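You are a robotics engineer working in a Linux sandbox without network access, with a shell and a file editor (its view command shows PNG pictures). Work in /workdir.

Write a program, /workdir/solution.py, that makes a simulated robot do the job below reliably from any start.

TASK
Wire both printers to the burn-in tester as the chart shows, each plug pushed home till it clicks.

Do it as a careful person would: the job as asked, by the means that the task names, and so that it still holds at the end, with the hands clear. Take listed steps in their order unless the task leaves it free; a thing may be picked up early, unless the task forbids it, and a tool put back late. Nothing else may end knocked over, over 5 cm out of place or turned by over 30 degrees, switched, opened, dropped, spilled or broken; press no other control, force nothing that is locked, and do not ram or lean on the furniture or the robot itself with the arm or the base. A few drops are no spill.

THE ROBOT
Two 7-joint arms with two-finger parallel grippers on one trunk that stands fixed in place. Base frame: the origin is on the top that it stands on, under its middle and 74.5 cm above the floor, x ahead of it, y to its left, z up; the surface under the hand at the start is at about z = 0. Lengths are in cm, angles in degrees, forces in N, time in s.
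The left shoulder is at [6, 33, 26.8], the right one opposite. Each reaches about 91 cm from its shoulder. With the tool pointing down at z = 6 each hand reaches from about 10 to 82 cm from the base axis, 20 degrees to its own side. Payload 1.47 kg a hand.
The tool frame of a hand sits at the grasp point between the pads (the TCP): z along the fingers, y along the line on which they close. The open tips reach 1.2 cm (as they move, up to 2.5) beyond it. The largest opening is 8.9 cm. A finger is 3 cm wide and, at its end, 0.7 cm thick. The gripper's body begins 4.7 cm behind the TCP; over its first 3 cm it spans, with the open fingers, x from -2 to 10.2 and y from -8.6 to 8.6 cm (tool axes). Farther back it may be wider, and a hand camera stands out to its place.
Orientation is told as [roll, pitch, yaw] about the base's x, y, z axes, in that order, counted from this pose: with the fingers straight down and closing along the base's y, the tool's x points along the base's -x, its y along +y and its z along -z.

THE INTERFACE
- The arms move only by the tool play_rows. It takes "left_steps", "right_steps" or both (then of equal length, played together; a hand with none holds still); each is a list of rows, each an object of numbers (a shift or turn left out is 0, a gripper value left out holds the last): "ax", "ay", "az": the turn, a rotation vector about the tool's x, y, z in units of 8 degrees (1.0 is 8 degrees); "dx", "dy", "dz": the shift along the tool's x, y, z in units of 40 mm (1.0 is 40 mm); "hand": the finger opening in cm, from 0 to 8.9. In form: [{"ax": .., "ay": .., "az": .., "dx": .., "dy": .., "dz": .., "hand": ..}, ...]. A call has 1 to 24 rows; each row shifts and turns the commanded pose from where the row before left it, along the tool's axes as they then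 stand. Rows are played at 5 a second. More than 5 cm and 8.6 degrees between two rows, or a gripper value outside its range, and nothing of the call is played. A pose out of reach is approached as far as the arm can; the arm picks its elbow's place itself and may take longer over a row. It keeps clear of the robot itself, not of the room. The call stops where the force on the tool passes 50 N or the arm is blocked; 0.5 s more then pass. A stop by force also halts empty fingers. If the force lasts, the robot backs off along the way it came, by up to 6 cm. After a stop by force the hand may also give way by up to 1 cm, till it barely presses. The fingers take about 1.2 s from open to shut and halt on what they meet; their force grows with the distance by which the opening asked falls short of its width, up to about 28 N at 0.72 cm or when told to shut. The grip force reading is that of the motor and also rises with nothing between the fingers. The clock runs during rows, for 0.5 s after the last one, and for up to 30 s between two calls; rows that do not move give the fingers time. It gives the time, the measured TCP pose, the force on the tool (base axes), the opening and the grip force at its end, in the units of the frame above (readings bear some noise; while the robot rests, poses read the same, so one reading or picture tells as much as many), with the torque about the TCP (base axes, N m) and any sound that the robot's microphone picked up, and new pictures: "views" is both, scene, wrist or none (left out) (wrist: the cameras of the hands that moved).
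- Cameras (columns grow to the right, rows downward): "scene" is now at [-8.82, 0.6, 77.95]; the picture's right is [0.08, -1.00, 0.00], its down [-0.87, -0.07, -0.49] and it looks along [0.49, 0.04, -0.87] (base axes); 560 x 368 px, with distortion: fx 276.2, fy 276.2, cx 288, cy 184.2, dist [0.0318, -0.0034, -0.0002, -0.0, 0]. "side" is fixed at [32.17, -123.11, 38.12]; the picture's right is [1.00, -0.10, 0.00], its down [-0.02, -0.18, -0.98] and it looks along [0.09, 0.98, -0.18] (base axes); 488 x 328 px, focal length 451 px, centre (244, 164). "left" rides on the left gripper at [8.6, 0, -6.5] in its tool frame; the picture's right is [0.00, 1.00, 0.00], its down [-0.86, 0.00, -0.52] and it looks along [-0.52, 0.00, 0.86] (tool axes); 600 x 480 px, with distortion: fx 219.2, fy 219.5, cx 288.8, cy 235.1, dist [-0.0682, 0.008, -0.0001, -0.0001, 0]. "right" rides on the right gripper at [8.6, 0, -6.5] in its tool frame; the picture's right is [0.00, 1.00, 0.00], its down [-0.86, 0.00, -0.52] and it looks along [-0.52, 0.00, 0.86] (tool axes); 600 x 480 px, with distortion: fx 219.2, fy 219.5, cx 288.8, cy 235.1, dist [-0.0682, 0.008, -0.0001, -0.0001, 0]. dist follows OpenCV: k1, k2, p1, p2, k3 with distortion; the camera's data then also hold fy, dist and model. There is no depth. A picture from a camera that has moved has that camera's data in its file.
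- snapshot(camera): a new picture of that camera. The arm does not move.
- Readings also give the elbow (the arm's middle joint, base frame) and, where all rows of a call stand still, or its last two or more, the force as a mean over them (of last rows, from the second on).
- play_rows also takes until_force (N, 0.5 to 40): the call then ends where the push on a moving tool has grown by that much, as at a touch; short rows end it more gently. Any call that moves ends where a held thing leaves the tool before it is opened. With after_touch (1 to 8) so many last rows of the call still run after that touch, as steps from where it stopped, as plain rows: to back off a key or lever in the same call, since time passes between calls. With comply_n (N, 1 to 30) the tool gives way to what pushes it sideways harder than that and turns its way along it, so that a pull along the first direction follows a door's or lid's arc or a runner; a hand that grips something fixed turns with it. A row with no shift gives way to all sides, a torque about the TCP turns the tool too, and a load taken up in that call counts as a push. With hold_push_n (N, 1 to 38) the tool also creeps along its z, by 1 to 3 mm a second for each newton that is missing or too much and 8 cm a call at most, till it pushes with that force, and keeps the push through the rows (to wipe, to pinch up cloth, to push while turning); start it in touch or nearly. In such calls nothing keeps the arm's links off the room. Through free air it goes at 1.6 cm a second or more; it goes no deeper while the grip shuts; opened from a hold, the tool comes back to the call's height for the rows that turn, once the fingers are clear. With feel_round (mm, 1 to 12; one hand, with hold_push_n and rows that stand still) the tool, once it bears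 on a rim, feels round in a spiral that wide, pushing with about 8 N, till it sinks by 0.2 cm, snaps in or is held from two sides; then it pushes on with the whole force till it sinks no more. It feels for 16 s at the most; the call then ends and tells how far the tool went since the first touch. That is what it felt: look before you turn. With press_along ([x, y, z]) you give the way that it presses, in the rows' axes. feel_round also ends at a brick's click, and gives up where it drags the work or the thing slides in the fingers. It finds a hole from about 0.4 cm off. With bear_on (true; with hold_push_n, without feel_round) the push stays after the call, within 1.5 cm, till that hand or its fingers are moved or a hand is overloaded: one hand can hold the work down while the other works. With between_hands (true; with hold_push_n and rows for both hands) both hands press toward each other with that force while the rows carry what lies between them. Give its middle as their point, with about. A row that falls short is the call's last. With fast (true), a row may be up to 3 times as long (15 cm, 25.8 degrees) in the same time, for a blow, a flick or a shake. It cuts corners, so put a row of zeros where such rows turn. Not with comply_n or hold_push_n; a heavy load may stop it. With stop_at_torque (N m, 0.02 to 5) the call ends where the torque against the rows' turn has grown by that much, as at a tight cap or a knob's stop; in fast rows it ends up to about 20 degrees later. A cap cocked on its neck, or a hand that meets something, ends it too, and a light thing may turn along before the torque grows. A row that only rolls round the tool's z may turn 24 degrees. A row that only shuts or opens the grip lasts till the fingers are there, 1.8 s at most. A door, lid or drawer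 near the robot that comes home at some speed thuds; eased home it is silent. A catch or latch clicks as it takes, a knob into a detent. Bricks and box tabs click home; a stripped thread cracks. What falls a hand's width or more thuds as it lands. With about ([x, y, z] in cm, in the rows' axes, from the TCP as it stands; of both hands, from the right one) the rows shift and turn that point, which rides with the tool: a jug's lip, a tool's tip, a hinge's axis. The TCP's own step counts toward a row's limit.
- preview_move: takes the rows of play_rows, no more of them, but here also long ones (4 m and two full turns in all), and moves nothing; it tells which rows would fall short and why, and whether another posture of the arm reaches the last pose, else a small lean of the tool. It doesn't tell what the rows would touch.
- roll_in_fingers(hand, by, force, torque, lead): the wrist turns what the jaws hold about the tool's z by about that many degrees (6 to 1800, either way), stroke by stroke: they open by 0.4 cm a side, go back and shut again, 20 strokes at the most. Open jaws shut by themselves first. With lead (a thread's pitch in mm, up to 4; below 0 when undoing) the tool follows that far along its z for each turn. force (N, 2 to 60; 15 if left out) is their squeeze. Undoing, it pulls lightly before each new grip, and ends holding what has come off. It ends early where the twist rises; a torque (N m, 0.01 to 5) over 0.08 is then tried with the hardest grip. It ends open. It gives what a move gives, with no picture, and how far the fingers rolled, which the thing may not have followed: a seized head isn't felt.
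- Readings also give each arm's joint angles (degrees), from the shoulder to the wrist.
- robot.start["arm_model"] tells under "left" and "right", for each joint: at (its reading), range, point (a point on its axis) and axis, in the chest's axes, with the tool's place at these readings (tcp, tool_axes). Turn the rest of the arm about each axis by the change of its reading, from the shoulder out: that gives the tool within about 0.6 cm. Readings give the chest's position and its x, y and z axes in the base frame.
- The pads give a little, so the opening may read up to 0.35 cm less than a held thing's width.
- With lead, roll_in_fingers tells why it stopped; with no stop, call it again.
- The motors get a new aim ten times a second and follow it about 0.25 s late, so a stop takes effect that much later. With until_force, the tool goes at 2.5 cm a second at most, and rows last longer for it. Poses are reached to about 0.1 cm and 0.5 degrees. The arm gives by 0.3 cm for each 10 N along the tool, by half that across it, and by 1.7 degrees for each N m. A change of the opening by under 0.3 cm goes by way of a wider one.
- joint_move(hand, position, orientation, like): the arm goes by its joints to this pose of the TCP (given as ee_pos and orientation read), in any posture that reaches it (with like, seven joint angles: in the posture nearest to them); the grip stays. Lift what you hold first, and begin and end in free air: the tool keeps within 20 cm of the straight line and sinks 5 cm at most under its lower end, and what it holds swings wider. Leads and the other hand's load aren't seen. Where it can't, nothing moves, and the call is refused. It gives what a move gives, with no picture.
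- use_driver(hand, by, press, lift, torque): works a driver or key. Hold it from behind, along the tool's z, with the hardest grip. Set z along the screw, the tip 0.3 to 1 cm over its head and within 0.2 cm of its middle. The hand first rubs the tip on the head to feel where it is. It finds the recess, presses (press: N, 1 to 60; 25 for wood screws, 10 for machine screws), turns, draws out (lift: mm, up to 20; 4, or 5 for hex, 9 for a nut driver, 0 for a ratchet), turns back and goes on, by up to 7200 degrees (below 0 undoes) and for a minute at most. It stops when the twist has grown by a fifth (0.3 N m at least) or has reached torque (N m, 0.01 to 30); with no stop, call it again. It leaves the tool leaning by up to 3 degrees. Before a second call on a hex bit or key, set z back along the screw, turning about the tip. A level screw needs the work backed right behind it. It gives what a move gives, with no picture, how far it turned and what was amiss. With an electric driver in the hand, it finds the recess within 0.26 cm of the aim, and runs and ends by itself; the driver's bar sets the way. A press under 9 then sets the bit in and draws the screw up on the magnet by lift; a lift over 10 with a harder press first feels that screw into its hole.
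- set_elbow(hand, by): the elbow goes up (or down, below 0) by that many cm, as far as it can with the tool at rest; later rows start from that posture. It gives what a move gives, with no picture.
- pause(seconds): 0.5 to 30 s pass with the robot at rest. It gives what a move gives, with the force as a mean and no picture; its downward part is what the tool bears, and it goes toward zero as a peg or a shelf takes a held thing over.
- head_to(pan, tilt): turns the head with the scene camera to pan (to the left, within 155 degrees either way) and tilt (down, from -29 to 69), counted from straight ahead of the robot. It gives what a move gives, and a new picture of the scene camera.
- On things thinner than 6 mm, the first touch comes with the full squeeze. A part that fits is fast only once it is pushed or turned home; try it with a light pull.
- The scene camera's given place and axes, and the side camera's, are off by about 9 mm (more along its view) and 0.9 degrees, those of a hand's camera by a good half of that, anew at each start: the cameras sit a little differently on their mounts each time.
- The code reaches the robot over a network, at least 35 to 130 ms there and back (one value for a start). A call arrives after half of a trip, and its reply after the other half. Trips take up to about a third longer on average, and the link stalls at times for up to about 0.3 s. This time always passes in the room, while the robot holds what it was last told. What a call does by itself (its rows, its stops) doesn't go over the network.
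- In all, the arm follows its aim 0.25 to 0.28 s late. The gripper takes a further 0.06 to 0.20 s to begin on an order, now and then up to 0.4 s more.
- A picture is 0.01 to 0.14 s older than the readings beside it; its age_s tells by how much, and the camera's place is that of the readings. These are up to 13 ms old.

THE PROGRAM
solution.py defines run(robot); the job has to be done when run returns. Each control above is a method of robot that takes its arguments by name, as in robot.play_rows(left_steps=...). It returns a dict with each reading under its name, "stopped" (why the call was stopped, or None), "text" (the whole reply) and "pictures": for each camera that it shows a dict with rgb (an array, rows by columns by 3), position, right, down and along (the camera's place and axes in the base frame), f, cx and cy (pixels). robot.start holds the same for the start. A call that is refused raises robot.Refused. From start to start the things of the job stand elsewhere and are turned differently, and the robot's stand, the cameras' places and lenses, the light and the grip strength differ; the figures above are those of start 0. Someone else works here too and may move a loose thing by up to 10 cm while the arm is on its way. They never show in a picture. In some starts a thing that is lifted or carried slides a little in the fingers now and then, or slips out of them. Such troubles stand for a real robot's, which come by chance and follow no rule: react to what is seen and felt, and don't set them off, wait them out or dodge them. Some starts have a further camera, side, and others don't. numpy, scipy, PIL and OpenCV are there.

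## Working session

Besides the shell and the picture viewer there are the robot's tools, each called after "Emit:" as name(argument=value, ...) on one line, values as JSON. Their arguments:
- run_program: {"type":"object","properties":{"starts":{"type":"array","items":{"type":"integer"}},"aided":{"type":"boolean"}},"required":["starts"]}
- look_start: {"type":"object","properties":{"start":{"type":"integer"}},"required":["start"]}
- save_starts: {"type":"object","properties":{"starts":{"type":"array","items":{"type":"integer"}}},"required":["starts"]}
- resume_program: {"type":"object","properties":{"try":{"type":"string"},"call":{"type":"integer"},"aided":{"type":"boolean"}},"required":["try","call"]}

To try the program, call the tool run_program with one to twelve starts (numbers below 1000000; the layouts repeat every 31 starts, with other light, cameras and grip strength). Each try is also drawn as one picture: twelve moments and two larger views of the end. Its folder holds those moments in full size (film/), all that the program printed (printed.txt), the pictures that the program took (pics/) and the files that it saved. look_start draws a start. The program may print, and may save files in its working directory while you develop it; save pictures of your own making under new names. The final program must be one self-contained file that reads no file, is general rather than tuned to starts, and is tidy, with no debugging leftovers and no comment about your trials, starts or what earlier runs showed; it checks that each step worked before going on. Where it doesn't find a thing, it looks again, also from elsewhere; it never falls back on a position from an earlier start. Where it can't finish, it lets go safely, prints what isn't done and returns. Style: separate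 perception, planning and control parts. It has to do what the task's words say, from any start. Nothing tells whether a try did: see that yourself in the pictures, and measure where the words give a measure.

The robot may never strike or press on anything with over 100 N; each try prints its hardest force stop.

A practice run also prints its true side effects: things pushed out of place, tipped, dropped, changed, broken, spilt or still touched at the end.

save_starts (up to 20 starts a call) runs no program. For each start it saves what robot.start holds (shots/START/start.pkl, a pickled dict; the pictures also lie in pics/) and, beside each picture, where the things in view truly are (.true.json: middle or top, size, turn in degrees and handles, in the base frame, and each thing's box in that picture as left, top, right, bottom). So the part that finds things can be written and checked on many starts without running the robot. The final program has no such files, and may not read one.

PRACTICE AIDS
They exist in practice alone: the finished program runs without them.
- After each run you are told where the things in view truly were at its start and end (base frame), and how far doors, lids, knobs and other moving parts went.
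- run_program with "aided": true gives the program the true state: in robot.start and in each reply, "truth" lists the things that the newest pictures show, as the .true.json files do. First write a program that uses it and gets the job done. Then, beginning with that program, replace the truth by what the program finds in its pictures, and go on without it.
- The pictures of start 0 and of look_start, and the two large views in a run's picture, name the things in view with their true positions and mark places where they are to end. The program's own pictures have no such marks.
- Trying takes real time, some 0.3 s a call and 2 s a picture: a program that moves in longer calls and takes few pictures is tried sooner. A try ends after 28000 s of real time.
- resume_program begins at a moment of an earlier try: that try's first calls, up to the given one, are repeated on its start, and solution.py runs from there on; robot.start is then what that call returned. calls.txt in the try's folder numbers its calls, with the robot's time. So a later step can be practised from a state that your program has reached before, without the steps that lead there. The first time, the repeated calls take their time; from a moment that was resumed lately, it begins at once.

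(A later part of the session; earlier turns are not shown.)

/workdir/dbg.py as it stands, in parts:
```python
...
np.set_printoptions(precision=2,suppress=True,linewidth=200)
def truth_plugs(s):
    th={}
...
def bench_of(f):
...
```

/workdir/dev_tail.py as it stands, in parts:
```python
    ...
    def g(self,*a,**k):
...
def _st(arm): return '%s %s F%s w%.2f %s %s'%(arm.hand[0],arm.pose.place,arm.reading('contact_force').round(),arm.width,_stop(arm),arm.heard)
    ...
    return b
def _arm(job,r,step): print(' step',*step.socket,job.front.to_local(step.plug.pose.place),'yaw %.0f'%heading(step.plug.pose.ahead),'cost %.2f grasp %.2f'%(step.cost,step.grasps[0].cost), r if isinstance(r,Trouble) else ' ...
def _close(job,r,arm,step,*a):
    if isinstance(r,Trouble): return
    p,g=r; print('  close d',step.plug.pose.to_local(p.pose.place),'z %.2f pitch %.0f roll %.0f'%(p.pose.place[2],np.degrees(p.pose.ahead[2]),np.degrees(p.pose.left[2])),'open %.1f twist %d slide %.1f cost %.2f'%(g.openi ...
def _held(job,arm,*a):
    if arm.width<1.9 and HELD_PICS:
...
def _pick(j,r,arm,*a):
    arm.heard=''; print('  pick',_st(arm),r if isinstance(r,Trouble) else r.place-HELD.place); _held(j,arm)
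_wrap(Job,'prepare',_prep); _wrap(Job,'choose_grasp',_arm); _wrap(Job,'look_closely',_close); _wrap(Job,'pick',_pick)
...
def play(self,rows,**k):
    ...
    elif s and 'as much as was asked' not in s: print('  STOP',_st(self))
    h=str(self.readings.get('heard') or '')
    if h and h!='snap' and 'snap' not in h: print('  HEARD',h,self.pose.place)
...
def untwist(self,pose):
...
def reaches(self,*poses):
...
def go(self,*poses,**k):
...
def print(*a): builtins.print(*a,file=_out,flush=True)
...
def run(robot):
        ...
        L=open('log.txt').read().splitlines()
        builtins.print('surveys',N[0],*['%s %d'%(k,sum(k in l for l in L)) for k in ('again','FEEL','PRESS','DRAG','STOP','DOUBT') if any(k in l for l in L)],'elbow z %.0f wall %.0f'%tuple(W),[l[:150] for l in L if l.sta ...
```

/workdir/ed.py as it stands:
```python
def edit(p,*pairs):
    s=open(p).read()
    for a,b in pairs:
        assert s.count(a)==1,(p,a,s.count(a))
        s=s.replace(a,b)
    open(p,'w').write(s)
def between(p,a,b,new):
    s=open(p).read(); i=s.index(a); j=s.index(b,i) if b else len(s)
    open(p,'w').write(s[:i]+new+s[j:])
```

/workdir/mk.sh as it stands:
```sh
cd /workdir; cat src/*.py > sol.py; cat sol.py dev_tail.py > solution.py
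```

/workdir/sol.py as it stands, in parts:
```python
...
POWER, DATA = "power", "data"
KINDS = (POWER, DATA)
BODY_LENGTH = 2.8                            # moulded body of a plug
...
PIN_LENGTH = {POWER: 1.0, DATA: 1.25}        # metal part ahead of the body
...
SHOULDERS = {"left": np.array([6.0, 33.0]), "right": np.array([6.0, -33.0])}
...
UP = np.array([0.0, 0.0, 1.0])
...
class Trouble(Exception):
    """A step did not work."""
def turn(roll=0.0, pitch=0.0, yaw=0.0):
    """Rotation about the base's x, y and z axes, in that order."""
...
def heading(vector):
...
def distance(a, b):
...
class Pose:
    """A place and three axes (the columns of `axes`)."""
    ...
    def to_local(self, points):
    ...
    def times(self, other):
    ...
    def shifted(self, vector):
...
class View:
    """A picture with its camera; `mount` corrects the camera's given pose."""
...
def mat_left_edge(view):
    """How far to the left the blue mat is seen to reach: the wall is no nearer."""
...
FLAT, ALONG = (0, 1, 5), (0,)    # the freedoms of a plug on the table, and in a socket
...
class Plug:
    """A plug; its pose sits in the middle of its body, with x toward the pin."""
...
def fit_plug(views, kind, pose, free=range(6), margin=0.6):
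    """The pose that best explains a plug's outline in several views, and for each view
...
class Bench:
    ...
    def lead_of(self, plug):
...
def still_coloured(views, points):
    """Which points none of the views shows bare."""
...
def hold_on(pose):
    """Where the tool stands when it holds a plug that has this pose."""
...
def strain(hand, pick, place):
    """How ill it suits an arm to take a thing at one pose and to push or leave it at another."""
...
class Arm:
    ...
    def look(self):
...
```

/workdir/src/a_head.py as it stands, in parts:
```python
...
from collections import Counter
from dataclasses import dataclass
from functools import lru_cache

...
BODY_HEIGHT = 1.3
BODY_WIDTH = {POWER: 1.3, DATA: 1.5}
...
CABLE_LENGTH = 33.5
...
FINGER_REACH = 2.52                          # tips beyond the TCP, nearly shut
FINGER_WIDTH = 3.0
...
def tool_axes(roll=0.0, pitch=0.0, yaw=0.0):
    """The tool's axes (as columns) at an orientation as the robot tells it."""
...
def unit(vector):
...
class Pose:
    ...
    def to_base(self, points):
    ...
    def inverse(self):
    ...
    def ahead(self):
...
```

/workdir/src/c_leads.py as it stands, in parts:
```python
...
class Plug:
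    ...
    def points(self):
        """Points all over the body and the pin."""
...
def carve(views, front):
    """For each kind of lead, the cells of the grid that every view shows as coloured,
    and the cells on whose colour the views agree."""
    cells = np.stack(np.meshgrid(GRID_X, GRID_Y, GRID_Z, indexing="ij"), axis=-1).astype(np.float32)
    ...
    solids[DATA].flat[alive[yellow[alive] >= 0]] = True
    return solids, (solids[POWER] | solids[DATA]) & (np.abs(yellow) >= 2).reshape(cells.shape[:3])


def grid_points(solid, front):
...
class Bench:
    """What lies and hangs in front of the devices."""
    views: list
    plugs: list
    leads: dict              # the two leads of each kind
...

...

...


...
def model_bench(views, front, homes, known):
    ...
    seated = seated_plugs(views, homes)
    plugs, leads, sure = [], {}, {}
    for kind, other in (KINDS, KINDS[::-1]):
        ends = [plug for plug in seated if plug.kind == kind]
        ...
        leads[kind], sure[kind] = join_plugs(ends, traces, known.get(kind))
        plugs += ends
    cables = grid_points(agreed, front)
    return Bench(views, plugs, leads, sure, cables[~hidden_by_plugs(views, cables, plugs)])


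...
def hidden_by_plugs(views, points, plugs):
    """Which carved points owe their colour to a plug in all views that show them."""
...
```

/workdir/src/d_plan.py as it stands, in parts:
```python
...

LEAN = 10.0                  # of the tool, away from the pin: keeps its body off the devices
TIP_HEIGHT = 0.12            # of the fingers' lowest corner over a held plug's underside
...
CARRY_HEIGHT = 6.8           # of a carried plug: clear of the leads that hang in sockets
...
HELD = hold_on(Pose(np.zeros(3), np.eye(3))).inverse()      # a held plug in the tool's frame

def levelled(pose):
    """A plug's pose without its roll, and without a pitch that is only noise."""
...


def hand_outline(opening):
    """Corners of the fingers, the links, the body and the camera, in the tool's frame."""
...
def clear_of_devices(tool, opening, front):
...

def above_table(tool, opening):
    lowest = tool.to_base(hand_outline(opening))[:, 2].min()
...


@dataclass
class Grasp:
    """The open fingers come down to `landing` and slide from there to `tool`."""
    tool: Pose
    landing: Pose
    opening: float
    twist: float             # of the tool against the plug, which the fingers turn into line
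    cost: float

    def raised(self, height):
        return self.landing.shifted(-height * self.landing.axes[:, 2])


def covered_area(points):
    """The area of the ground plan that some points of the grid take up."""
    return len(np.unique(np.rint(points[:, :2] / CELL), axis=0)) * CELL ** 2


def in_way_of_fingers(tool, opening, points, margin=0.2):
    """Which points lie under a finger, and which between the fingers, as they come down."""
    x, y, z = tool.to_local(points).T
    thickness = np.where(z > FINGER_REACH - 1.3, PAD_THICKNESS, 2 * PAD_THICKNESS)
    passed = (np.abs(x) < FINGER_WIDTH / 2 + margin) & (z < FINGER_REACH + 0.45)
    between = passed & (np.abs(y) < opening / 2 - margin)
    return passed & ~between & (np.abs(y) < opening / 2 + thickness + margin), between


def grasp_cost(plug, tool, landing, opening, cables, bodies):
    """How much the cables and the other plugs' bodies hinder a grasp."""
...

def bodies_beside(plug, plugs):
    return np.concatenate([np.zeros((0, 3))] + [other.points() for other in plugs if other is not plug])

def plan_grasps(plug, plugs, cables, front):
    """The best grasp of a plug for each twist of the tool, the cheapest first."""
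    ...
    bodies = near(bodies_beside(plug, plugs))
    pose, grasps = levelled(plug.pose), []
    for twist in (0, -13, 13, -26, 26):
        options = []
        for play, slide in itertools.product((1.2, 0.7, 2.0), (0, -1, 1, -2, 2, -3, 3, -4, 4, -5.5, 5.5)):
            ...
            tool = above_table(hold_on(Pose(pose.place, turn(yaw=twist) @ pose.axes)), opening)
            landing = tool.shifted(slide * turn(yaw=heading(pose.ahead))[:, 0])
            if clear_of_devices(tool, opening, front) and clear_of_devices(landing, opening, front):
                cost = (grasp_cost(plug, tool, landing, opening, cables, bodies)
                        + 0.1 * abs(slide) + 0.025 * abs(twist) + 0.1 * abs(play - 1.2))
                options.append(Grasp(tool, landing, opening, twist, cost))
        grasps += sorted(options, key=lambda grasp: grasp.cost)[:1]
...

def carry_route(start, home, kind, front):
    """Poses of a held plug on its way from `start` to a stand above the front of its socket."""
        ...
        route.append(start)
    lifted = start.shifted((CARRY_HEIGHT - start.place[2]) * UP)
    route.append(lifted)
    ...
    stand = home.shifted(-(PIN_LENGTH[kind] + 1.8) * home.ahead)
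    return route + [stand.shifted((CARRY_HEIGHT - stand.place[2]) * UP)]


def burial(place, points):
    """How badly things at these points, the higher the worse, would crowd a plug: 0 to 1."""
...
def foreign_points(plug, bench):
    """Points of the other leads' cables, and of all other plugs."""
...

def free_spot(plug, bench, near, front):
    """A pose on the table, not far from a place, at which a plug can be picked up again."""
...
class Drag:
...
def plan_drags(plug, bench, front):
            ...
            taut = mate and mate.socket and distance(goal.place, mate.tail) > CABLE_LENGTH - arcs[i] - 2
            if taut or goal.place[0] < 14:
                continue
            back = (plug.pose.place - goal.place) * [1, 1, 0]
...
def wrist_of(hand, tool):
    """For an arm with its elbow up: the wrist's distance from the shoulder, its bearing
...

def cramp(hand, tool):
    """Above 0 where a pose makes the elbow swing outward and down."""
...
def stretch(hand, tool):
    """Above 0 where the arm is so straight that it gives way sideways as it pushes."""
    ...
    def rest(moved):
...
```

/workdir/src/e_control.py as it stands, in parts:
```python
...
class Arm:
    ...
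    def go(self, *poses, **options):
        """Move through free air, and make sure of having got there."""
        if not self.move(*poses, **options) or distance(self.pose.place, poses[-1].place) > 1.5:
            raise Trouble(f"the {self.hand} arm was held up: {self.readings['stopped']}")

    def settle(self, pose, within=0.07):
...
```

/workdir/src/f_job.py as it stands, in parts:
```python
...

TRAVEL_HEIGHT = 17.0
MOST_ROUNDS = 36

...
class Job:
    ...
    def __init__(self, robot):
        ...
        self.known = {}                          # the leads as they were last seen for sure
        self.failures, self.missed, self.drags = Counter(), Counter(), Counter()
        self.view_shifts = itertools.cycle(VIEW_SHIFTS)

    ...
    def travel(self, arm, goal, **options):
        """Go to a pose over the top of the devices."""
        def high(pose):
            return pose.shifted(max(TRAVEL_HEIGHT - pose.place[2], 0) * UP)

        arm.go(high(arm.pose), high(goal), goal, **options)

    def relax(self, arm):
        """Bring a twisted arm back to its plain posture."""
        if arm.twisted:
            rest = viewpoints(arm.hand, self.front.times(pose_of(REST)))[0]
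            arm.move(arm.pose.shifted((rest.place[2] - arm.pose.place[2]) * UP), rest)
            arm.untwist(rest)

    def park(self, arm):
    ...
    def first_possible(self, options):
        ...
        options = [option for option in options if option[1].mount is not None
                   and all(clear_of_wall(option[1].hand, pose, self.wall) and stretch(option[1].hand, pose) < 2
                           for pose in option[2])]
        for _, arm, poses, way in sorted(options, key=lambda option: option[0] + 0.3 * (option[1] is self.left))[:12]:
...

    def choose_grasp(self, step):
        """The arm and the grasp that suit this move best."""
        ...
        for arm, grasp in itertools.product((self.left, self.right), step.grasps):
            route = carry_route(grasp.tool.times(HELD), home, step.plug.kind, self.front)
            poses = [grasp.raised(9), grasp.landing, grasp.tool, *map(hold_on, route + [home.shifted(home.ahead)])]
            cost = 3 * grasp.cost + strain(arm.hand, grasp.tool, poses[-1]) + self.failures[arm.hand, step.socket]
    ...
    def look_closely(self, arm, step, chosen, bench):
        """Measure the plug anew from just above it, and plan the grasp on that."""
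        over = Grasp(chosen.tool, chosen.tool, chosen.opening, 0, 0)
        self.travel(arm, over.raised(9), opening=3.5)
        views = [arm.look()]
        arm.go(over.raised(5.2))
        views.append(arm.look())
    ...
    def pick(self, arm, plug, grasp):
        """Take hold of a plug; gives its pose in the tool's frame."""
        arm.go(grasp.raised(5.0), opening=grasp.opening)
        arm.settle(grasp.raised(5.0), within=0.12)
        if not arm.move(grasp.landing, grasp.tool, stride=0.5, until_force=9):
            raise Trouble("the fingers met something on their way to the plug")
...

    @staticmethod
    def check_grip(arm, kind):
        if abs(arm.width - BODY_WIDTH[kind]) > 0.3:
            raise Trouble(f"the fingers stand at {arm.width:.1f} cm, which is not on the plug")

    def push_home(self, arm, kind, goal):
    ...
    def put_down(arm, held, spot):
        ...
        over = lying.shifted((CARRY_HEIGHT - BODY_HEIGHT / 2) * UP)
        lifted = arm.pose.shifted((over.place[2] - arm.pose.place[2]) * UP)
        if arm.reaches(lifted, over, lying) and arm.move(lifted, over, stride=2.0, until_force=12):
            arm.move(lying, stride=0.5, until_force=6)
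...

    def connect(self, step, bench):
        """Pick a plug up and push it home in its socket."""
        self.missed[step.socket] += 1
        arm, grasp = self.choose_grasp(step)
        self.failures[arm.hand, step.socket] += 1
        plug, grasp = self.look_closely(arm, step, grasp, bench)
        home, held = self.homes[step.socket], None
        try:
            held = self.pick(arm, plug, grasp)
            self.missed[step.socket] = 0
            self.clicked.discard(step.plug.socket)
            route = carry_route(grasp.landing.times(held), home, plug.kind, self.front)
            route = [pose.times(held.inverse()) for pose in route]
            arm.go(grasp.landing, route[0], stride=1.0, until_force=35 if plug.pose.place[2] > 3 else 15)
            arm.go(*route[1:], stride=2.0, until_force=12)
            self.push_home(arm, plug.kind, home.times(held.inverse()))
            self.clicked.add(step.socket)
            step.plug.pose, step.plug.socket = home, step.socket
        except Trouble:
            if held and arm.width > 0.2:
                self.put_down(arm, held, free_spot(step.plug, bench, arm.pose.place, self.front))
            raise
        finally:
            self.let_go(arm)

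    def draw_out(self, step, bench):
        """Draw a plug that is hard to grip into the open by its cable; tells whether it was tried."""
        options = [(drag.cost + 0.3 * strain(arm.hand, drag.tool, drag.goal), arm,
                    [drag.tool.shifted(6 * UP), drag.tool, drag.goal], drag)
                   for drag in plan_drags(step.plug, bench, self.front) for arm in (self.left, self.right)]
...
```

```bash
cd /workdir && python - <<'E'
from ed import *
edit('src/c_leads.py',
('''    """For each kind of lead, the cells of the grid that every view shows as coloured,
    and the cells on whose colour the views agree."""''','''    """For each kind of lead, the cells of the grid that every view shows as coloured,
    and those among them on whose colour the views agree."""'''),
('''    return solids, (solids[POWER] | solids[DATA]) & (np.abs(yellow) >= 2).reshape(cells.shape[:3])
''','''    return solids, {kind: solids[kind] & (np.abs(yellow) >= 2).reshape(cells.shape[:3]) for kind in KINDS}
'''),
('''    plugs, leads, sure = [], {}, {}
''','''    plugs, cables, leads, sure = [], [], {}, {}
'''),
('''        plugs += ends
    cables = grid_points(agreed, front)
    return Bench(views, plugs, leads, sure, cables[~hidden_by_plugs(views, cables, plugs)])
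''','''        points = grid_points(agreed[kind], front)
        cables.append(points[~hidden_by_plugs(views, points, ends)])
        plugs += ends
    return Bench(plugs, leads, sure, np.concatenate(cables))
'''),
('''    views: list
    plugs: list''','''    plugs: list'''))
edit('src/d_plan.py',
('''    """The open fingers come down to `landing` and slide from there to `tool`."""
    tool: Pose
    landing: Pose
''','''    """The open fingers come down to `landing` and slide from there to `tool`.
    Shut, they draw the plug to `exit`, where nothing lies over it, and rise."""
    tool: Pose
    landing: Pose
    exit: Pose
'''),
('''
    def raised(self, height):
        return self.landing.shifted(-height * self.landing.axes[:, 2])
''',''),
('''def above_table(''','''def raised(tool, height):
    return tool.shifted(-height * tool.axes[:, 2])


def above_table('''),
('''def bodies_beside(''','''def way_out(plug, cables):
    """How far a plug must go backward to come out from under the cables that cross it."""
    x, y, z = plug.pose.to_local(cables).T
    tip = BODY_LENGTH / 2 + PIN_LENGTH[plug.kind]
    over = (np.abs(y) < 2.0) & (x > -BODY_LENGTH / 2) & (x < tip + 0.5) & (z > 0.4)
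    return tip + 1.2 - np.percentile(x[over], 20) if covered_area(cables[over]) > 0.25 else 0.0


def bodies_beside('''),
('''    pose, grasps = levelled(plug.pose), []
''','''    pose, grasps = levelled(plug.pose), []
    forward, backing = turn(yaw=heading(pose.ahead))[:, 0], way_out(plug, cables)
'''),
('''            landing = tool.shifted(slide * turn(yaw=heading(pose.ahead))[:, 0])
            if clear_of_devices(tool, opening, front) and clear_of_devices(landing, opening, front):
''','''            landing = tool.shifted(slide * forward)
            leaving = landing if slide > 0 else tool.shifted(min(slide, -backing) * forward)
            if all(clear_of_devices(stop, opening, front) for stop in (tool, landing, leaving)):
'''),
('''Grasp(tool, landing, opening, twist, cost)''','''Grasp(tool, landing, leaving, opening, twist, cost)'''),
('''            if taut or goal.place[0] < 14:
''','''            if taut:
'''),
('''def cramp(hand, tool):''','''def in_range(hand, tool):
    """Whether the arm is neither too short nor too folded for a pose, and the hand is off the robot."""
    off_robot = tool.place[0] > 13 and all(distance(tool.place[:2], foot) > 16 for foot in SHOULDERS.values())
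    return off_robot and 18 < wrist_of(hand, tool)[0] < 69


def cramp(hand, tool):'''))
edit('src/e_control.py',
('''        if not self.move(*poses, **options) or distance(self.pose.place, poses[-1].place) > 1.5:
            raise Trouble(f"the {self.hand} arm was held up: {self.readings['stopped']}")
''','''        for way in (poses, poses[-1:]):
            if not self.move(*way, **options):
                raise Trouble(f"the {self.hand} arm was held up ({self.readings['stopped']})")
            if distance(self.pose.place, poses[-1].place) < 1.5:
                return
        raise Trouble(f"the {self.hand} arm fell short")
'''))
edit('src/f_job.py',
('''            arm.untwist(rest)
''','''            if arm.twisted:
                arm.untwist(rest)
'''),
('''                   and all(clear_of_wall(option[1].hand, pose, self.wall) and stretch(option[1].hand, pose) < 2
''','''                   and all(clear_of_wall(option[1].hand, pose, self.wall) and in_range(option[1].hand, pose)
'''),
('''            route = carry_route(grasp.tool.times(HELD), home''','''            route = carry_route(grasp.exit.times(HELD), home'''),
('''[grasp.raised(9), grasp.landing, grasp.tool, *map''','''[raised(grasp.tool, 9), grasp.landing, grasp.tool, *map'''),
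('''        over = Grasp(chosen.tool, chosen.tool, chosen.opening, 0, 0)
        self.travel(arm, over.raised(9), opening=3.5)
''','''        self.travel(arm, raised(chosen.tool, 9), opening=3.5)
'''),
('''over.raised(5.2)''','''raised(chosen.tool, 5.2)'''),
('''        arm.go(grasp.raised(5.0), opening=grasp.opening)
        arm.settle(grasp.raised(5.0), within=0.12)
''','''        arm.go(raised(grasp.landing, 5.0), opening=grasp.opening)
        arm.settle(raised(grasp.landing, 5.0), within=0.12)
'''),
('''    @staticmethod
    def let_go(arm):
        arm.set_fingers(max(arm.width + 0.8, 2.0))
        arm.move(arm.pose.shifted(-6 * arm.pose.axes[:, 2]), stride=1.5, until_force=15)
''','''    def let_go(self, arm):
        """Open the fingers and rise higher than a lead reaches; shed one that hangs on them."""
        arm.set_fingers(max(arm.width + 0.8, 2.0))
        low = raised(arm.pose, 5)
        arm.move(low, stride=1.5, until_force=15)
        for back in (6, 12, 16):
            if arm.move(at_height(arm.pose, FREE_HEIGHT), until_force=6):
                return
            arm.move(at_height(low, 9), low.shifted(-back * self.front.ahead), opening=6.0, until_force=8)
'''),
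('''carry_route(grasp.landing.times(held)''','''carry_route(grasp.exit.times(held)'''),
('''arm.go(grasp.landing, route[0], stride''','''arm.go(grasp.exit, route[0], stride'''),
('''TRAVEL_HEIGHT = 17.0
''','''TRAVEL_HEIGHT = 17.0         # of the TCP: the fingers pass over the devices
FREE_HEIGHT = 23.0           # a plugged-in lead does not reach so high
'''),
('''        def high(pose):
            return pose.shifted(max(TRAVEL_HEIGHT - pose.place[2], 0) * UP)

        arm.go(high(arm.pose), high(goal), goal, **options)
''','''        arm.go(*[at_height(pose, max(pose.place[2], TRAVEL_HEIGHT)) for pose in (arm.pose, goal)], goal, **options)
'''),
('''arm.move(arm.pose.shifted((rest.place[2] - arm.pose.place[2]) * UP), rest)''','''arm.move(at_height(arm.pose, rest.place[2]), rest)'''),
('''        lifted = arm.pose.shifted((over.place[2] - arm.pose.place[2]) * UP)
''','''        lifted = at_height(arm.pose, over.place[2])
'''))
edit('src/d_plan.py',
('''def raised(tool''','''def at_height(pose, height):
    return pose.shifted((height - pose.place[2]) * UP)


def raised(tool'''),
('''start.shifted((CARRY_HEIGHT - start.place[2]) * UP)''','''at_height(start, CARRY_HEIGHT)'''),
('''stand.shifted((CARRY_HEIGHT - stand.place[2]) * UP)''','''at_height(stand, CARRY_HEIGHT)'''))
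edit('dev_tail.py',("slide %.1f cost %.2f'%(g.opening,g.twist,(g.landing.place-g.tool.place)@p.pose.ahead,g.cost))","slide %.1f exit %.1f cost %.2f'%(g.opening,g.twist,(g.landing.place-g.tool.place)@p.pose.ahead,(g.exit.place-g.tool.place)@p.pose.ahead,g.cost))"),
("    h=str(self.readings.get('heard')","    if k.get('until_force')==6 and s and self.width>1.9: print('  HOOKED',_st(self))\n    h=str(self.readings.get('heard')"),
("'DRAG','STOP','DOUBT')","'DRAG','STOP','DOUBT','HOOKED','HEARD','SHORT','unreach')"))
E
sh mk.sh; python - <<'E'
from dbg import *
for r,ns in [('013_start67',(1,3,7,8,9)),('013_start31',(1,5,6)),('013_start86',(1,6,9)),('013_start83',(1,4,7))]:
  for n in ns:
    D,b=bench_of(f'runs/{r}/survey{n:02d}.pkl'); f=D['front']
    T=assign_sockets(b,D['wiring'],D['homes']); st=plan_steps(b,T,D['homes'],f,Counter())
    print(r,n,' '.join('%s%s c%.2f h%.2f out%.1f|'%(s.socket[0][0],s.socket[1][0],s.cost,s.hindrance,way_out(s.plug,b.cables)) for s in st))
E
```

```text
013_start67 1 Cd c1.22 h0.00 out0.0| wd c1.23 h0.00 out0.0| bp c1.37 h0.00 out0.0| wp c1.44 h0.00 out0.0| bd c1.92 h0.00 out0.0| Bd c2.09 h0.00 out0.0| Bp c2.12 h0.00 out0.0| Cp c2.23 h0.00 out0.0|
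013_start67 3 Bd c1.20 h0.43 out0.0| wd c1.27 h0.00 out0.0| bp c1.42 h0.00 out0.0| Bp c1.78 h0.00 out0.0| Cp c3.34 h4.40 out0.0| bd c3.62 h2.17 out0.0|
013_start67 7 bd c2.22 h4.60 out0.0| Cp c2.42 h8.85 out0.0|
013_start67 8 Cp c3.21 h1.43 out4.8| bd c3.36 h2.17 out4.9|
013_start67 9 bd c0.49 h0.39 out3.7| Cp c2.04 h0.52 out0.0|
013_start31 1 wp c0.41 h0.00 out0.0| Cp c0.43 h0.00 out0.0| Cd c0.60 h0.00 out0.0| bp c0.82 h0.00 out0.0| Bd c1.07 h0.00 out0.0| wd c1.08 h0.00 out0.0| bd c1.10 h0.00 out0.0| Bp c1.45 h0.00 out0.0|
013_start31 5 bd c0.40 h0.00 out0.0| Cd c0.41 h0.40 out0.0| bp c0.85 h0.12 out0.0| wd c1.07 h0.00 out0.0|
013_start31 6 Cd c0.00 h0.00 out0.0| bd c0.01 h0.00 out0.0| bp c0.46 h0.11 out0.0| wd c0.51 h0.00 out0.0|
013_start86 1 bp c0.36 h0.00 out0.0| Cd c0.42 h0.00 out0.0| Bd c0.47 h0.00 out0.0| wp c0.61 h0.00 out0.0| Bp c0.79 h0.00 out0.0| wd c1.06 h0.00 out0.0| bd c1.16 h0.00 out0.0| Cp c1.37 h0.00 out0.0|
013_start86 6 wp c0.59 h0.00 out0.0| Bd c0.64 h0.38 out0.0| wd c1.89 hinf out0.0| Cp c2.06 h0.33 out0.0|
013_start86 9 wd c1.20 hinf out0.0|
013_start83 1 wd c0.11 h0.00 out0.0| bp c0.22 h0.00 out0.0| Cp c0.23 h0.12 out0.0| wp c0.25 h0.00 out0.0| Cd c0.26 h0.00 out0.0| Bd c0.41 h0.00 out0.0| Bp c0.72 h0.00 out0.0| bd c0.97 h0.00 out0.0|
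013_start83 4 Cp c0.32 h0.12 out0.0| Cd c0.36 h0.00 out0.0| Bd c0.50 h0.00 out0.0| Bp c1.05 h0.00 out0.0| bd c1.07 h0.00 out0.0|
013_start83 7 Bp c0.07 h0.00 out0.0| bd c1.06 h0.00 out0.0|
```

```bash
cd /workdir && cat > t9.py <<'E'
from dbg import *
for s in range(31):
    th={}
    for f in glob.glob(f'shots/{s}/pics/*.true.json'):
        for t in json.load(open(f))['things']: th[t['name']]=t
    b=th['black receipt printer']['centre']; f,c=b[0]-8.5,b[1]-21.5
    wall=mat_left_edge(View(pickle.load(open(f'shots/{s}/start.pkl','rb'))['pictures']['scene']))
    out=[]
    for kind,col,ys in [(POWER,'red',(23.9,1.6,-5.6,-19.1)),(DATA,'yellow',(19.1,-1.6,-8.8,-23.9))]:
        ps=sorted([t for t in truth_plugs(s) if col in t['name']],key=lambda t:-t['centre'][1])
        if len(ps)!=4: out.append('n=%d'%len(ps)); continue
        for t,y in zip(ps,ys):
            g=hold_on(Pose(np.array(t['centre']),turn(yaw=t['yaw']+90))); h=hold_on(Pose(np.array([f-1.4,c+y,4.2]),np.eye(3)))
            st={a:strain(a,g,h) if all(in_range(a,p) and clear_of_wall(a,p,wall) for p in (g,h)) else 99 for a in ('left','right')}
            if min(st.values())>1.6: out.append('%s(%.0f,%.0f,%.0f)->%.0f L%.1f R%.1f'%(col[0],*t['centre'][:2],t['yaw']+90,y,st['left'],st['right']))
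    print(s,'f%.0f c%.0f w%.0f'%(f,c,wall),'; '.join(out))
E
python t9.py
```

```text
0 f44 c3 w69 r(24,22,21)->24 L3.1 R1.9; y(36,-30,-14)->-24 L1.9 R1.7
1 f39 c-7 w58 r(34,-22,5)->-19 L1.8 R2.6; y(28,-28,-8)->-24 L99.0 R99.0
2 f44 c-2 w63 r(46,31,-30)->24 L2.9 R99.0; y(34,-33,-5)->-24 L99.0 R3.0
3 f39 c3 w64 r(27,33,35)->24 L99.0 R2.4
4 f44 c8 w73 r(29,39,28)->24 L4.0 R99.0
5 f44 c3 w68 r(37,34,9)->24 L2.5 R99.0
6 f44 c3 w66 r(30,33,24)->24 L2.8 R2.8
7 f44 c3 w70 r(34,36,31)->24 L2.1 R99.0
8 f44 c-2 w62 y(39,-34,23)->-24 L99.0 R3.4
9 f39 c-2 w64 y(28,-26,-27)->-24 L1.7 R3.2
10 f39 c-2 w64 y(30,-34,-10)->-24 L2.5 R4.1
11 f39 c-2 w60 
12 f39 c-2 w64 y(34,-37,16)->-24 L99.0 R4.8
13 f44 c-12 w54 r(30,-24,-21)->-19 L99.0 R2.6; y(39,-34,5)->-24 L99.0 R3.3
14 f44 c-2 w64 r(28,28,6)->24 L3.0 R1.7; y(37,-34,26)->-24 L99.0 R3.8
15 f44 c8 w72 r(32,30,4)->24 L3.6 R99.0
16 f39 c-2 w62 y(34,-36,26)->-24 L99.0 R5.2
17 f39 c-2 w63 y(31,-23,3)->-24 L1.7 R3.0
18 f39 c-2 w62 y(39,-37,32)->-24 L99.0 R4.4
19 f39 c-2 w65 y(29,-37,-15)->-24 L99.0 R99.0
20 f39 c-2 w65 
21 f44 c-12 w54 r(39,-28,-1)->-19 L99.0 R2.2; y(36,-35,-15)->-24 L99.0 R3.0
22 f44 c8 w74 r(35,29,-23)->24 L4.1 R99.0
23 f44 c-7 w56 r(35,-20,30)->-19 L2.2 R2.8; y(32,-38,-1)->-24 L99.0 R4.4
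24 f34 c-7 w58 y(32,-40,16)->-24 L99.0 R6.8
25 f39 c-2 w64 
26 f44 c-12 w51 r(38,-28,-8)->-19 L99.0 R2.1; y(36,-38,29)->-9 L99.0 R4.0; y(42,-49,29)->-24 L99.0 R5.0
27 f44 c-7 w60 r(39,29,-16)->24 L99.0 R99.0; y(39,-32,3)->-9 L99.0 R1.7; y(40,-44,3)->-24 L99.0 R3.2
28 f39 c-7 w58 r(34,-31,-9)->-19 L2.4 R3.1; y(30,-35,-15)->-24 L99.0 R4.6
29 f44 c-7 w60 r(33,-21,-3)->-19 L2.0 R1.8; y(39,-40,18)->-24 L99.0 R3.8
30 f44 c-7 w60 r(34,-20,2)->-19 L2.0 R1.6; y(31,-36,-31)->-24 L99.0 R2.9
```

```bash
cd /workdir && python - <<'E'
from ed import *
edit('src/a_head.py',('from dataclasses import dataclass\n','from dataclasses import dataclass, replace\n'))
between('src/d_plan.py','LEAN = 10.0','def levelled','''LEANS = (10.0, 5.0)          # of the tool, away from the pin: keeps its body off the devices
FETCH_LEAN = -12.0           # takes the wrist out, to fetch a plug that lies near the arm's foot
TIP_HEIGHT = 0.12            # of the fingers' lowest corner over a held plug's underside
SHOULDER_MARGIN = 0.35       # of the fingers behind the front of a held plug's body
CABLE_OPENING = 1.8          # of the fingers as they come down round a cable
CARRY_HEIGHT = 6.8           # of a carried plug: clear of the leads that hang in sockets


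def hold_on(pose, lean=LEANS[0]):
    """Where the tool stands when it holds a plug that has this pose."""
    corners = np.array([[side * FINGER_WIDTH / 2, 0, -FINGER_REACH] for side in (-1, 1)]) @ turn(pitch=-lean).T
    place = [BODY_LENGTH / 2 - SHOULDER_MARGIN - corners[:, 0].max(), 0,
             TIP_HEIGHT - BODY_HEIGHT / 2 - corners[:, 2].min()]
    return pose.times(Pose(np.array(place), tool_axes(pitch=-lean)))


''')
between('src/d_plan.py','def above_table','def covered_area','''@dataclass
class Grasp:
    """The open fingers come down at `slide` along a plug's axis and slide from there to
    the plug.  Shut, they draw it to `leave`, where nothing lies over it, and rise."""
    plug: Pose
    opening: float
    twist: float             # of the tool against the plug, which the fingers turn into line
    slide: float
    leave: float
    lean: float = LEANS[0]
    cost: float = 0.0

    def tool(self, along=0.0):
        tool = hold_on(Pose(self.plug.place, turn(yaw=self.twist) @ self.plug.axes), self.lean)
        lowest = tool.to_base(hand_outline(self.opening))[:, 2].min()
        return tool.shifted(max(TIP_HEIGHT - lowest, 0) * UP + along * unit(self.plug.ahead * [1, 1, 0]))

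    def fits(self, front):
        return all(clear_of_devices(self.tool(along), self.opening, front) for along in (0, self.slide, self.leave))

    def held(self, tool):
        """The plug's pose in the tool's frame, once the fingers have shut with the tool there."""
        along, _, down = tool.to_local(self.plug.place)
        return Pose(np.array([along, 0.0, down]), tool_axes(pitch=-self.lean).T)


''')
between('src/d_plan.py','def grasp_cost','def way_out','''def grasp_cost(grasp, cables, bodies):
    """How much the cables and the other plugs' bodies hinder a grasp."""
    hanging = cables[:, 2] > 1.0
    beside = np.abs(grasp.plug.to_local(cables)[:, 1]) > 0.45
    above = cables[:, 2] > grasp.plug.place[2] + 0.7
    landing, halfway, tool = (grasp.tool(part * grasp.slide) for part in (1, 0.5, 0))
    under, between = in_way_of_fingers(landing, grasp.opening, cables)
    swept, pinched = in_way_of_fingers(tool, grasp.opening, cables)
    cost = (1.5 * covered_area(cables[hanging & under | above & between])
            + 0.35 * covered_area(cables[~hanging & (under | pinched & beside)])
            + 0.12 * covered_area(cables[swept & ~under]))
    for pose in (landing, halfway, tool):
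        cost += 1.5 * covered_area(bodies[np.logical_or(*in_way_of_fingers(pose, grasp.opening, bodies))])
    return cost


''')
between('src/d_plan.py','    pose, grasps = levelled(plug.pose), []','def carry_route','''    pose, backing, grasps = levelled(plug.pose), way_out(plug, cables), []
    for twist in (0, -13, 13, -26, 26):
        options = []
        for play, slide in itertools.product((1.2, 0.7, 2.0), (0, -1, 1, -2, 2, -3, 3, -4, 4, -5.5, 5.5)):
            opening = BODY_WIDTH[plug.kind] + play + 4 * abs(np.sin(np.radians(twist)))
            grasp = Grasp(pose, opening, twist, slide, slide if slide > 0 else min(slide, -backing), lean)
            if grasp.fits(front):
                grasp.cost = (grasp_cost(grasp, cables, bodies)
                              + 0.1 * abs(slide) + 0.025 * abs(twist) + 0.1 * abs(play - 1.2))
                options.append(grasp)
        grasps += sorted(options, key=lambda grasp: grasp.cost)[:1]
    return sorted(grasps, key=lambda grasp: grasp.cost)


''')
edit('src/d_plan.py',('def plan_grasps(plug, plugs, cables, front):','def plan_grasps(plug, plugs, cables, front, lean=LEANS[0]):'),
('off_robot and 18 < wrist_of(hand, tool)[0] < 69','off_robot and 18.5 < wrist_of(hand, tool)[0] < 70.5'),
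('''def burial(''','''def setting_down(start, spot):
    """Poses of a held plug on its way from `start` to a spot on the table."""
    return [at_height(start, CARRY_HEIGHT), at_height(spot, CARRY_HEIGHT), spot.shifted(0.1 * UP)]


def burial('''))
between('src/d_plan.py','def free_spot','@dataclass\nclass Drag','''def free_spot(plug, bench, near, home, front):
    """A pose on the table, not far from a place, from which a plug is easily taken to its socket."""
    cables, bodies = foreign_points(plug, bench)
    crowd = np.r_[cables, bodies + 3 * UP]
    mate = bench.lead_of(plug).mate(plug)

    def cost(spot):
        effort = min(strain(hand, hold_on(spot), hold_on(home)) for hand in SHOULDERS)
        pull = max(distance(spot.place, mate.tail) - 0.7 * CABLE_LENGTH, 0) if mate else 0
        return burial(spot.place, crowd) + 0.015 * distance(spot.place, near) + 0.15 * effort + pull

    return min((Pose(front.to_base([depth, front.to_local(near)[1] + side, BODY_HEIGHT / 2]), front.axes)
                for depth in np.arange(-17.0, -5.0) for side in np.arange(-12.0, 13.0)), key=cost)


''')
between('src/f_job.py','    def choose_grasp','    @staticmethod\n    def check_grip','''    def choose_grasp(self, step, bench):
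        """The arm and the grasp that suit this move best, and None; or, where no arm can take
        the plug straight to its socket, an arm, a grasp and a spot to fetch the plug to."""
        home, options = self.homes[step.socket], []
        spot = free_spot(step.plug, bench, step.plug.pose.place, home, self.front)
        ways = [(0.0, LEANS[0], None), (1.0, LEANS[1], None), (10.0, LEANS[0], spot), (10.0, FETCH_LEAN, spot)]
        for arm, best, (cost, lean, goal) in itertools.product((self.left, self.right), step.grasps, ways):
            grasp = replace(best, lean=lean)
            held = grasp.held(grasp.tool())
            start = grasp.tool(grasp.leave).times(held)
            route = (setting_down(start, goal) if goal else
                     carry_route(start, home, step.plug.kind, self.front) + [home.shifted(home.ahead)])
            tools = [raised(grasp.tool(), 9), grasp.tool(grasp.slide), grasp.tool()] + held_along(route, held)
            cost += 3 * grasp.cost + strain(arm.hand, grasp.tool(), tools[-1]) + self.tries[arm.hand, step.socket]
            if grasp.fits(self.front):
                options.append((cost, arm, tools, (grasp, goal)))
        arm, way = self.first_possible(options)
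        if arm is None:
            raise Trouble("neither arm reaches the plug")
        self.tries[arm.hand, step.socket] += 1
        return arm, *way

    def look_closely(self, arm, step, chosen, bench):
        """Measure the plug anew from just above it, and plan the grasp on that."""
        self.travel(arm, raised(chosen.tool(), 9), opening=3.5)
        views = [arm.look()]
        arm.go(raised(chosen.tool(), 5.2))
        views.append(arm.look())
        pose, bare = fit_plug(views, step.plug.kind, chosen.plug, FLAT)
        if max(bare, default=1.0) > 0.25 or distance(pose.place, step.plug.pose.place) > 1.0:
            raise Trouble("the plug is no longer where it was")
        near = bench.cables[np.linalg.norm(bench.cables - pose.place, axis=1) < 10]
        others = [other for other in bench.plugs if other is not step.plug]
        grasps = plan_grasps(Plug(step.plug.kind, pose), others, near[still_coloured(views, near)],
                             self.front, chosen.lean)
        if not grasps:
            raise Trouble("there is no room for the fingers at the plug")
        return min(grasps, key=lambda grasp: grasp.cost + 0.04 * abs(grasp.twist - chosen.twist))

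    def pick(self, arm, kind, grasp):
        """Take hold of a plug; gives its pose in the tool's frame."""
        landing = grasp.tool(grasp.slide)
        arm.go(raised(landing, 5.0), opening=grasp.opening)
        arm.settle(raised(landing, 5.0), within=0.12)
        if not arm.move(landing, grasp.tool(), stride=0.5, until_force=9):
            raise Trouble("the fingers met something on their way to the plug")
        arm.settle(grasp.tool(), within=0.1)
        arm.set_fingers(0)
        self.check_grip(arm, kind)
        return grasp.held(arm.pose)

''')
between('src/f_job.py','    @staticmethod\n    def put_down','    def let_go','''    @staticmethod
    def put_down(arm, held, spot):
        lifted, over, lying = held_along(setting_down(arm.pose.times(held), spot), held)
        if arm.reaches(lifted, over, lying) and arm.move(lifted, over, stride=2.0, until_force=12):
            arm.move(lying, stride=0.5, until_force=6)

''')
between('src/f_job.py','    def connect','    def draw_out','''    def connect(self, step, bench):
        """Pick a plug up and push it home in its socket, or fetch it nearer to that."""
        self.missed[step.socket] += 1
        arm, grasp, spot = self.choose_grasp(step, bench)
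        grasp = self.look_closely(arm, step, grasp, bench)
        kind, home, held = step.plug.kind, self.homes[step.socket], None
        try:
            held = self.pick(arm, kind, grasp)
            self.missed[step.socket] = 0
            self.clicked.discard(step.plug.socket)
            leaving = grasp.tool(grasp.leave)
            route = held_along(carry_route(leaving.times(held), home, kind, self.front), held)
            arm.go(leaving, route[0], stride=1.0, until_force=35 if grasp.plug.place[2] > 3 else 15)
            if spot:
                self.put_down(arm, held, spot)
                step.plug.pose, step.plug.socket = spot, None
                return
            arm.go(*route[1:], stride=2.0, until_force=12)
            self.push_home(arm, kind, home.times(held.inverse()))
            self.clicked.add(step.socket)
            step.plug.pose, step.plug.socket = home, step.socket
        except Trouble:
            if held and arm.width > 0.2:
                self.put_down(arm, held, free_spot(step.plug, bench, arm.pose.place, home, self.front))
            raise
        finally:
            self.let_go(arm)

''')
edit('src/d_plan.py',('''def setting_down(''','''def held_along(route, held):
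    """Where the tool stands as the plug that it holds goes along a route."""
    return [pose.times(held.inverse()) for pose in route]


def setting_down('''))
edit('src/f_job.py',('''        self.failures, self.missed, self.drags = Counter(), Counter(), Counter()
''','''        self.failures = Counter()                # for each socket, the rounds that went wrong,
        self.missed = Counter()                  # the grasps in a row that did not get its plug,
        self.drags = Counter()                   # how often its plug was drawn out by the cable,
        self.tries = Counter()                   # and how often each hand has set about it
'''))
between('dev_tail.py','def _arm(','def _held','''def _arm(job,r,step,b): print(' step',*step.socket,job.front.to_local(step.plug.pose.place),'yaw %.0f'%heading(step.plug.pose.ahead),'cost %.2f grasp %.2f'%(step.cost,step.grasps[0].cost), r if isinstance(r,Trouble) else '%s strain %.1f lean %d %s'%(r[0].hand,strain(r[0].hand,r[1].tool(),hold_on(job.homes[step.socket])),r[1].lean,'FETCH' if r[2] else ''))
def _close(job,g,arm,step,*a):
    if isinstance(g,Trouble): return
    p=g.plug; print('  close d',step.plug.pose.to_local(p.place),'z %.2f pitch %.0f'%(p.place[2],np.degrees(p.ahead[2])),'open %.1f twist %d slide %.1f leave %.1f cost %.2f'%(g.opening,g.twist,g.slide,g.leave,g.cost))
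''')
edit('dev_tail.py',("r.place-HELD.place","r.place-a[1].held(a[1].tool()).place"),("'SHORT','unreach')","'SHORT','unreach','FETCH')"))
edit('dbg.py',("def truth_plugs","HELD=hold_on(Pose(np.zeros(3),np.eye(3))).inverse()\ndef truth_plugs"))
E
sh mk.sh; grep -n "HELD\|above_table" src/*.py; python - <<'E'
from dbg import *
import time
print(HELD.axes-Grasp(Pose(np.zeros(3),np.eye(3)),2,0,0,0).held(hold_on(Pose(np.zeros(3),np.eye(3)))).axes)
for r,ns in [('013_start67',(1,9)),('013_start86',(9,))]:
  for n in ns:
    t=time.time();D,b=bench_of(f'runs/{r}/survey{n:02d}.pkl'); f=D['front']; t1=time.time()
    T=assign_sockets(b,D['wiring'],D['homes']); st=plan_steps(b,T,D['homes'],f,Counter()); t2=time.time()
    sp=free_spot(st[0].plug,b,st[0].plug.pose.place,D['homes'][st[0].socket],f)
    print(r,n,'%.1f %.1f %.1f s'%(t1-t,t2-t1,time.time()-t2),f.to_local(sp.place),' '.join('%s%s c%.2f h%.2f|'%(s.socket[0][0],s.socket[1][0],s.cost,s.hindrance) for s in st))
E
```

```text
[[0. 0. 0.]
 [0. 0. 0.]
 [0. 0. 0.]]
013_start67 1 4.6 0.6 0.1 s [ -6.   -17.57   0.65] Cd c1.22 h0.00| wd c1.23 h0.00| bp c1.37 h0.00| wp c1.44 h0.00| bd c1.92 h0.00| Bd c2.09 h0.00| Bp c2.12 h0.00| Cp c2.23 h0.00|
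013_start67 9 3.3 0.2 0.1 s [-6.    8.73  0.65] bd c0.49 h0.39| Cp c2.04 h0.52|
013_start86 9 2.9 0.0 0.1 s [ -6.   -27.61   0.65] wd c1.20 hinf|
```

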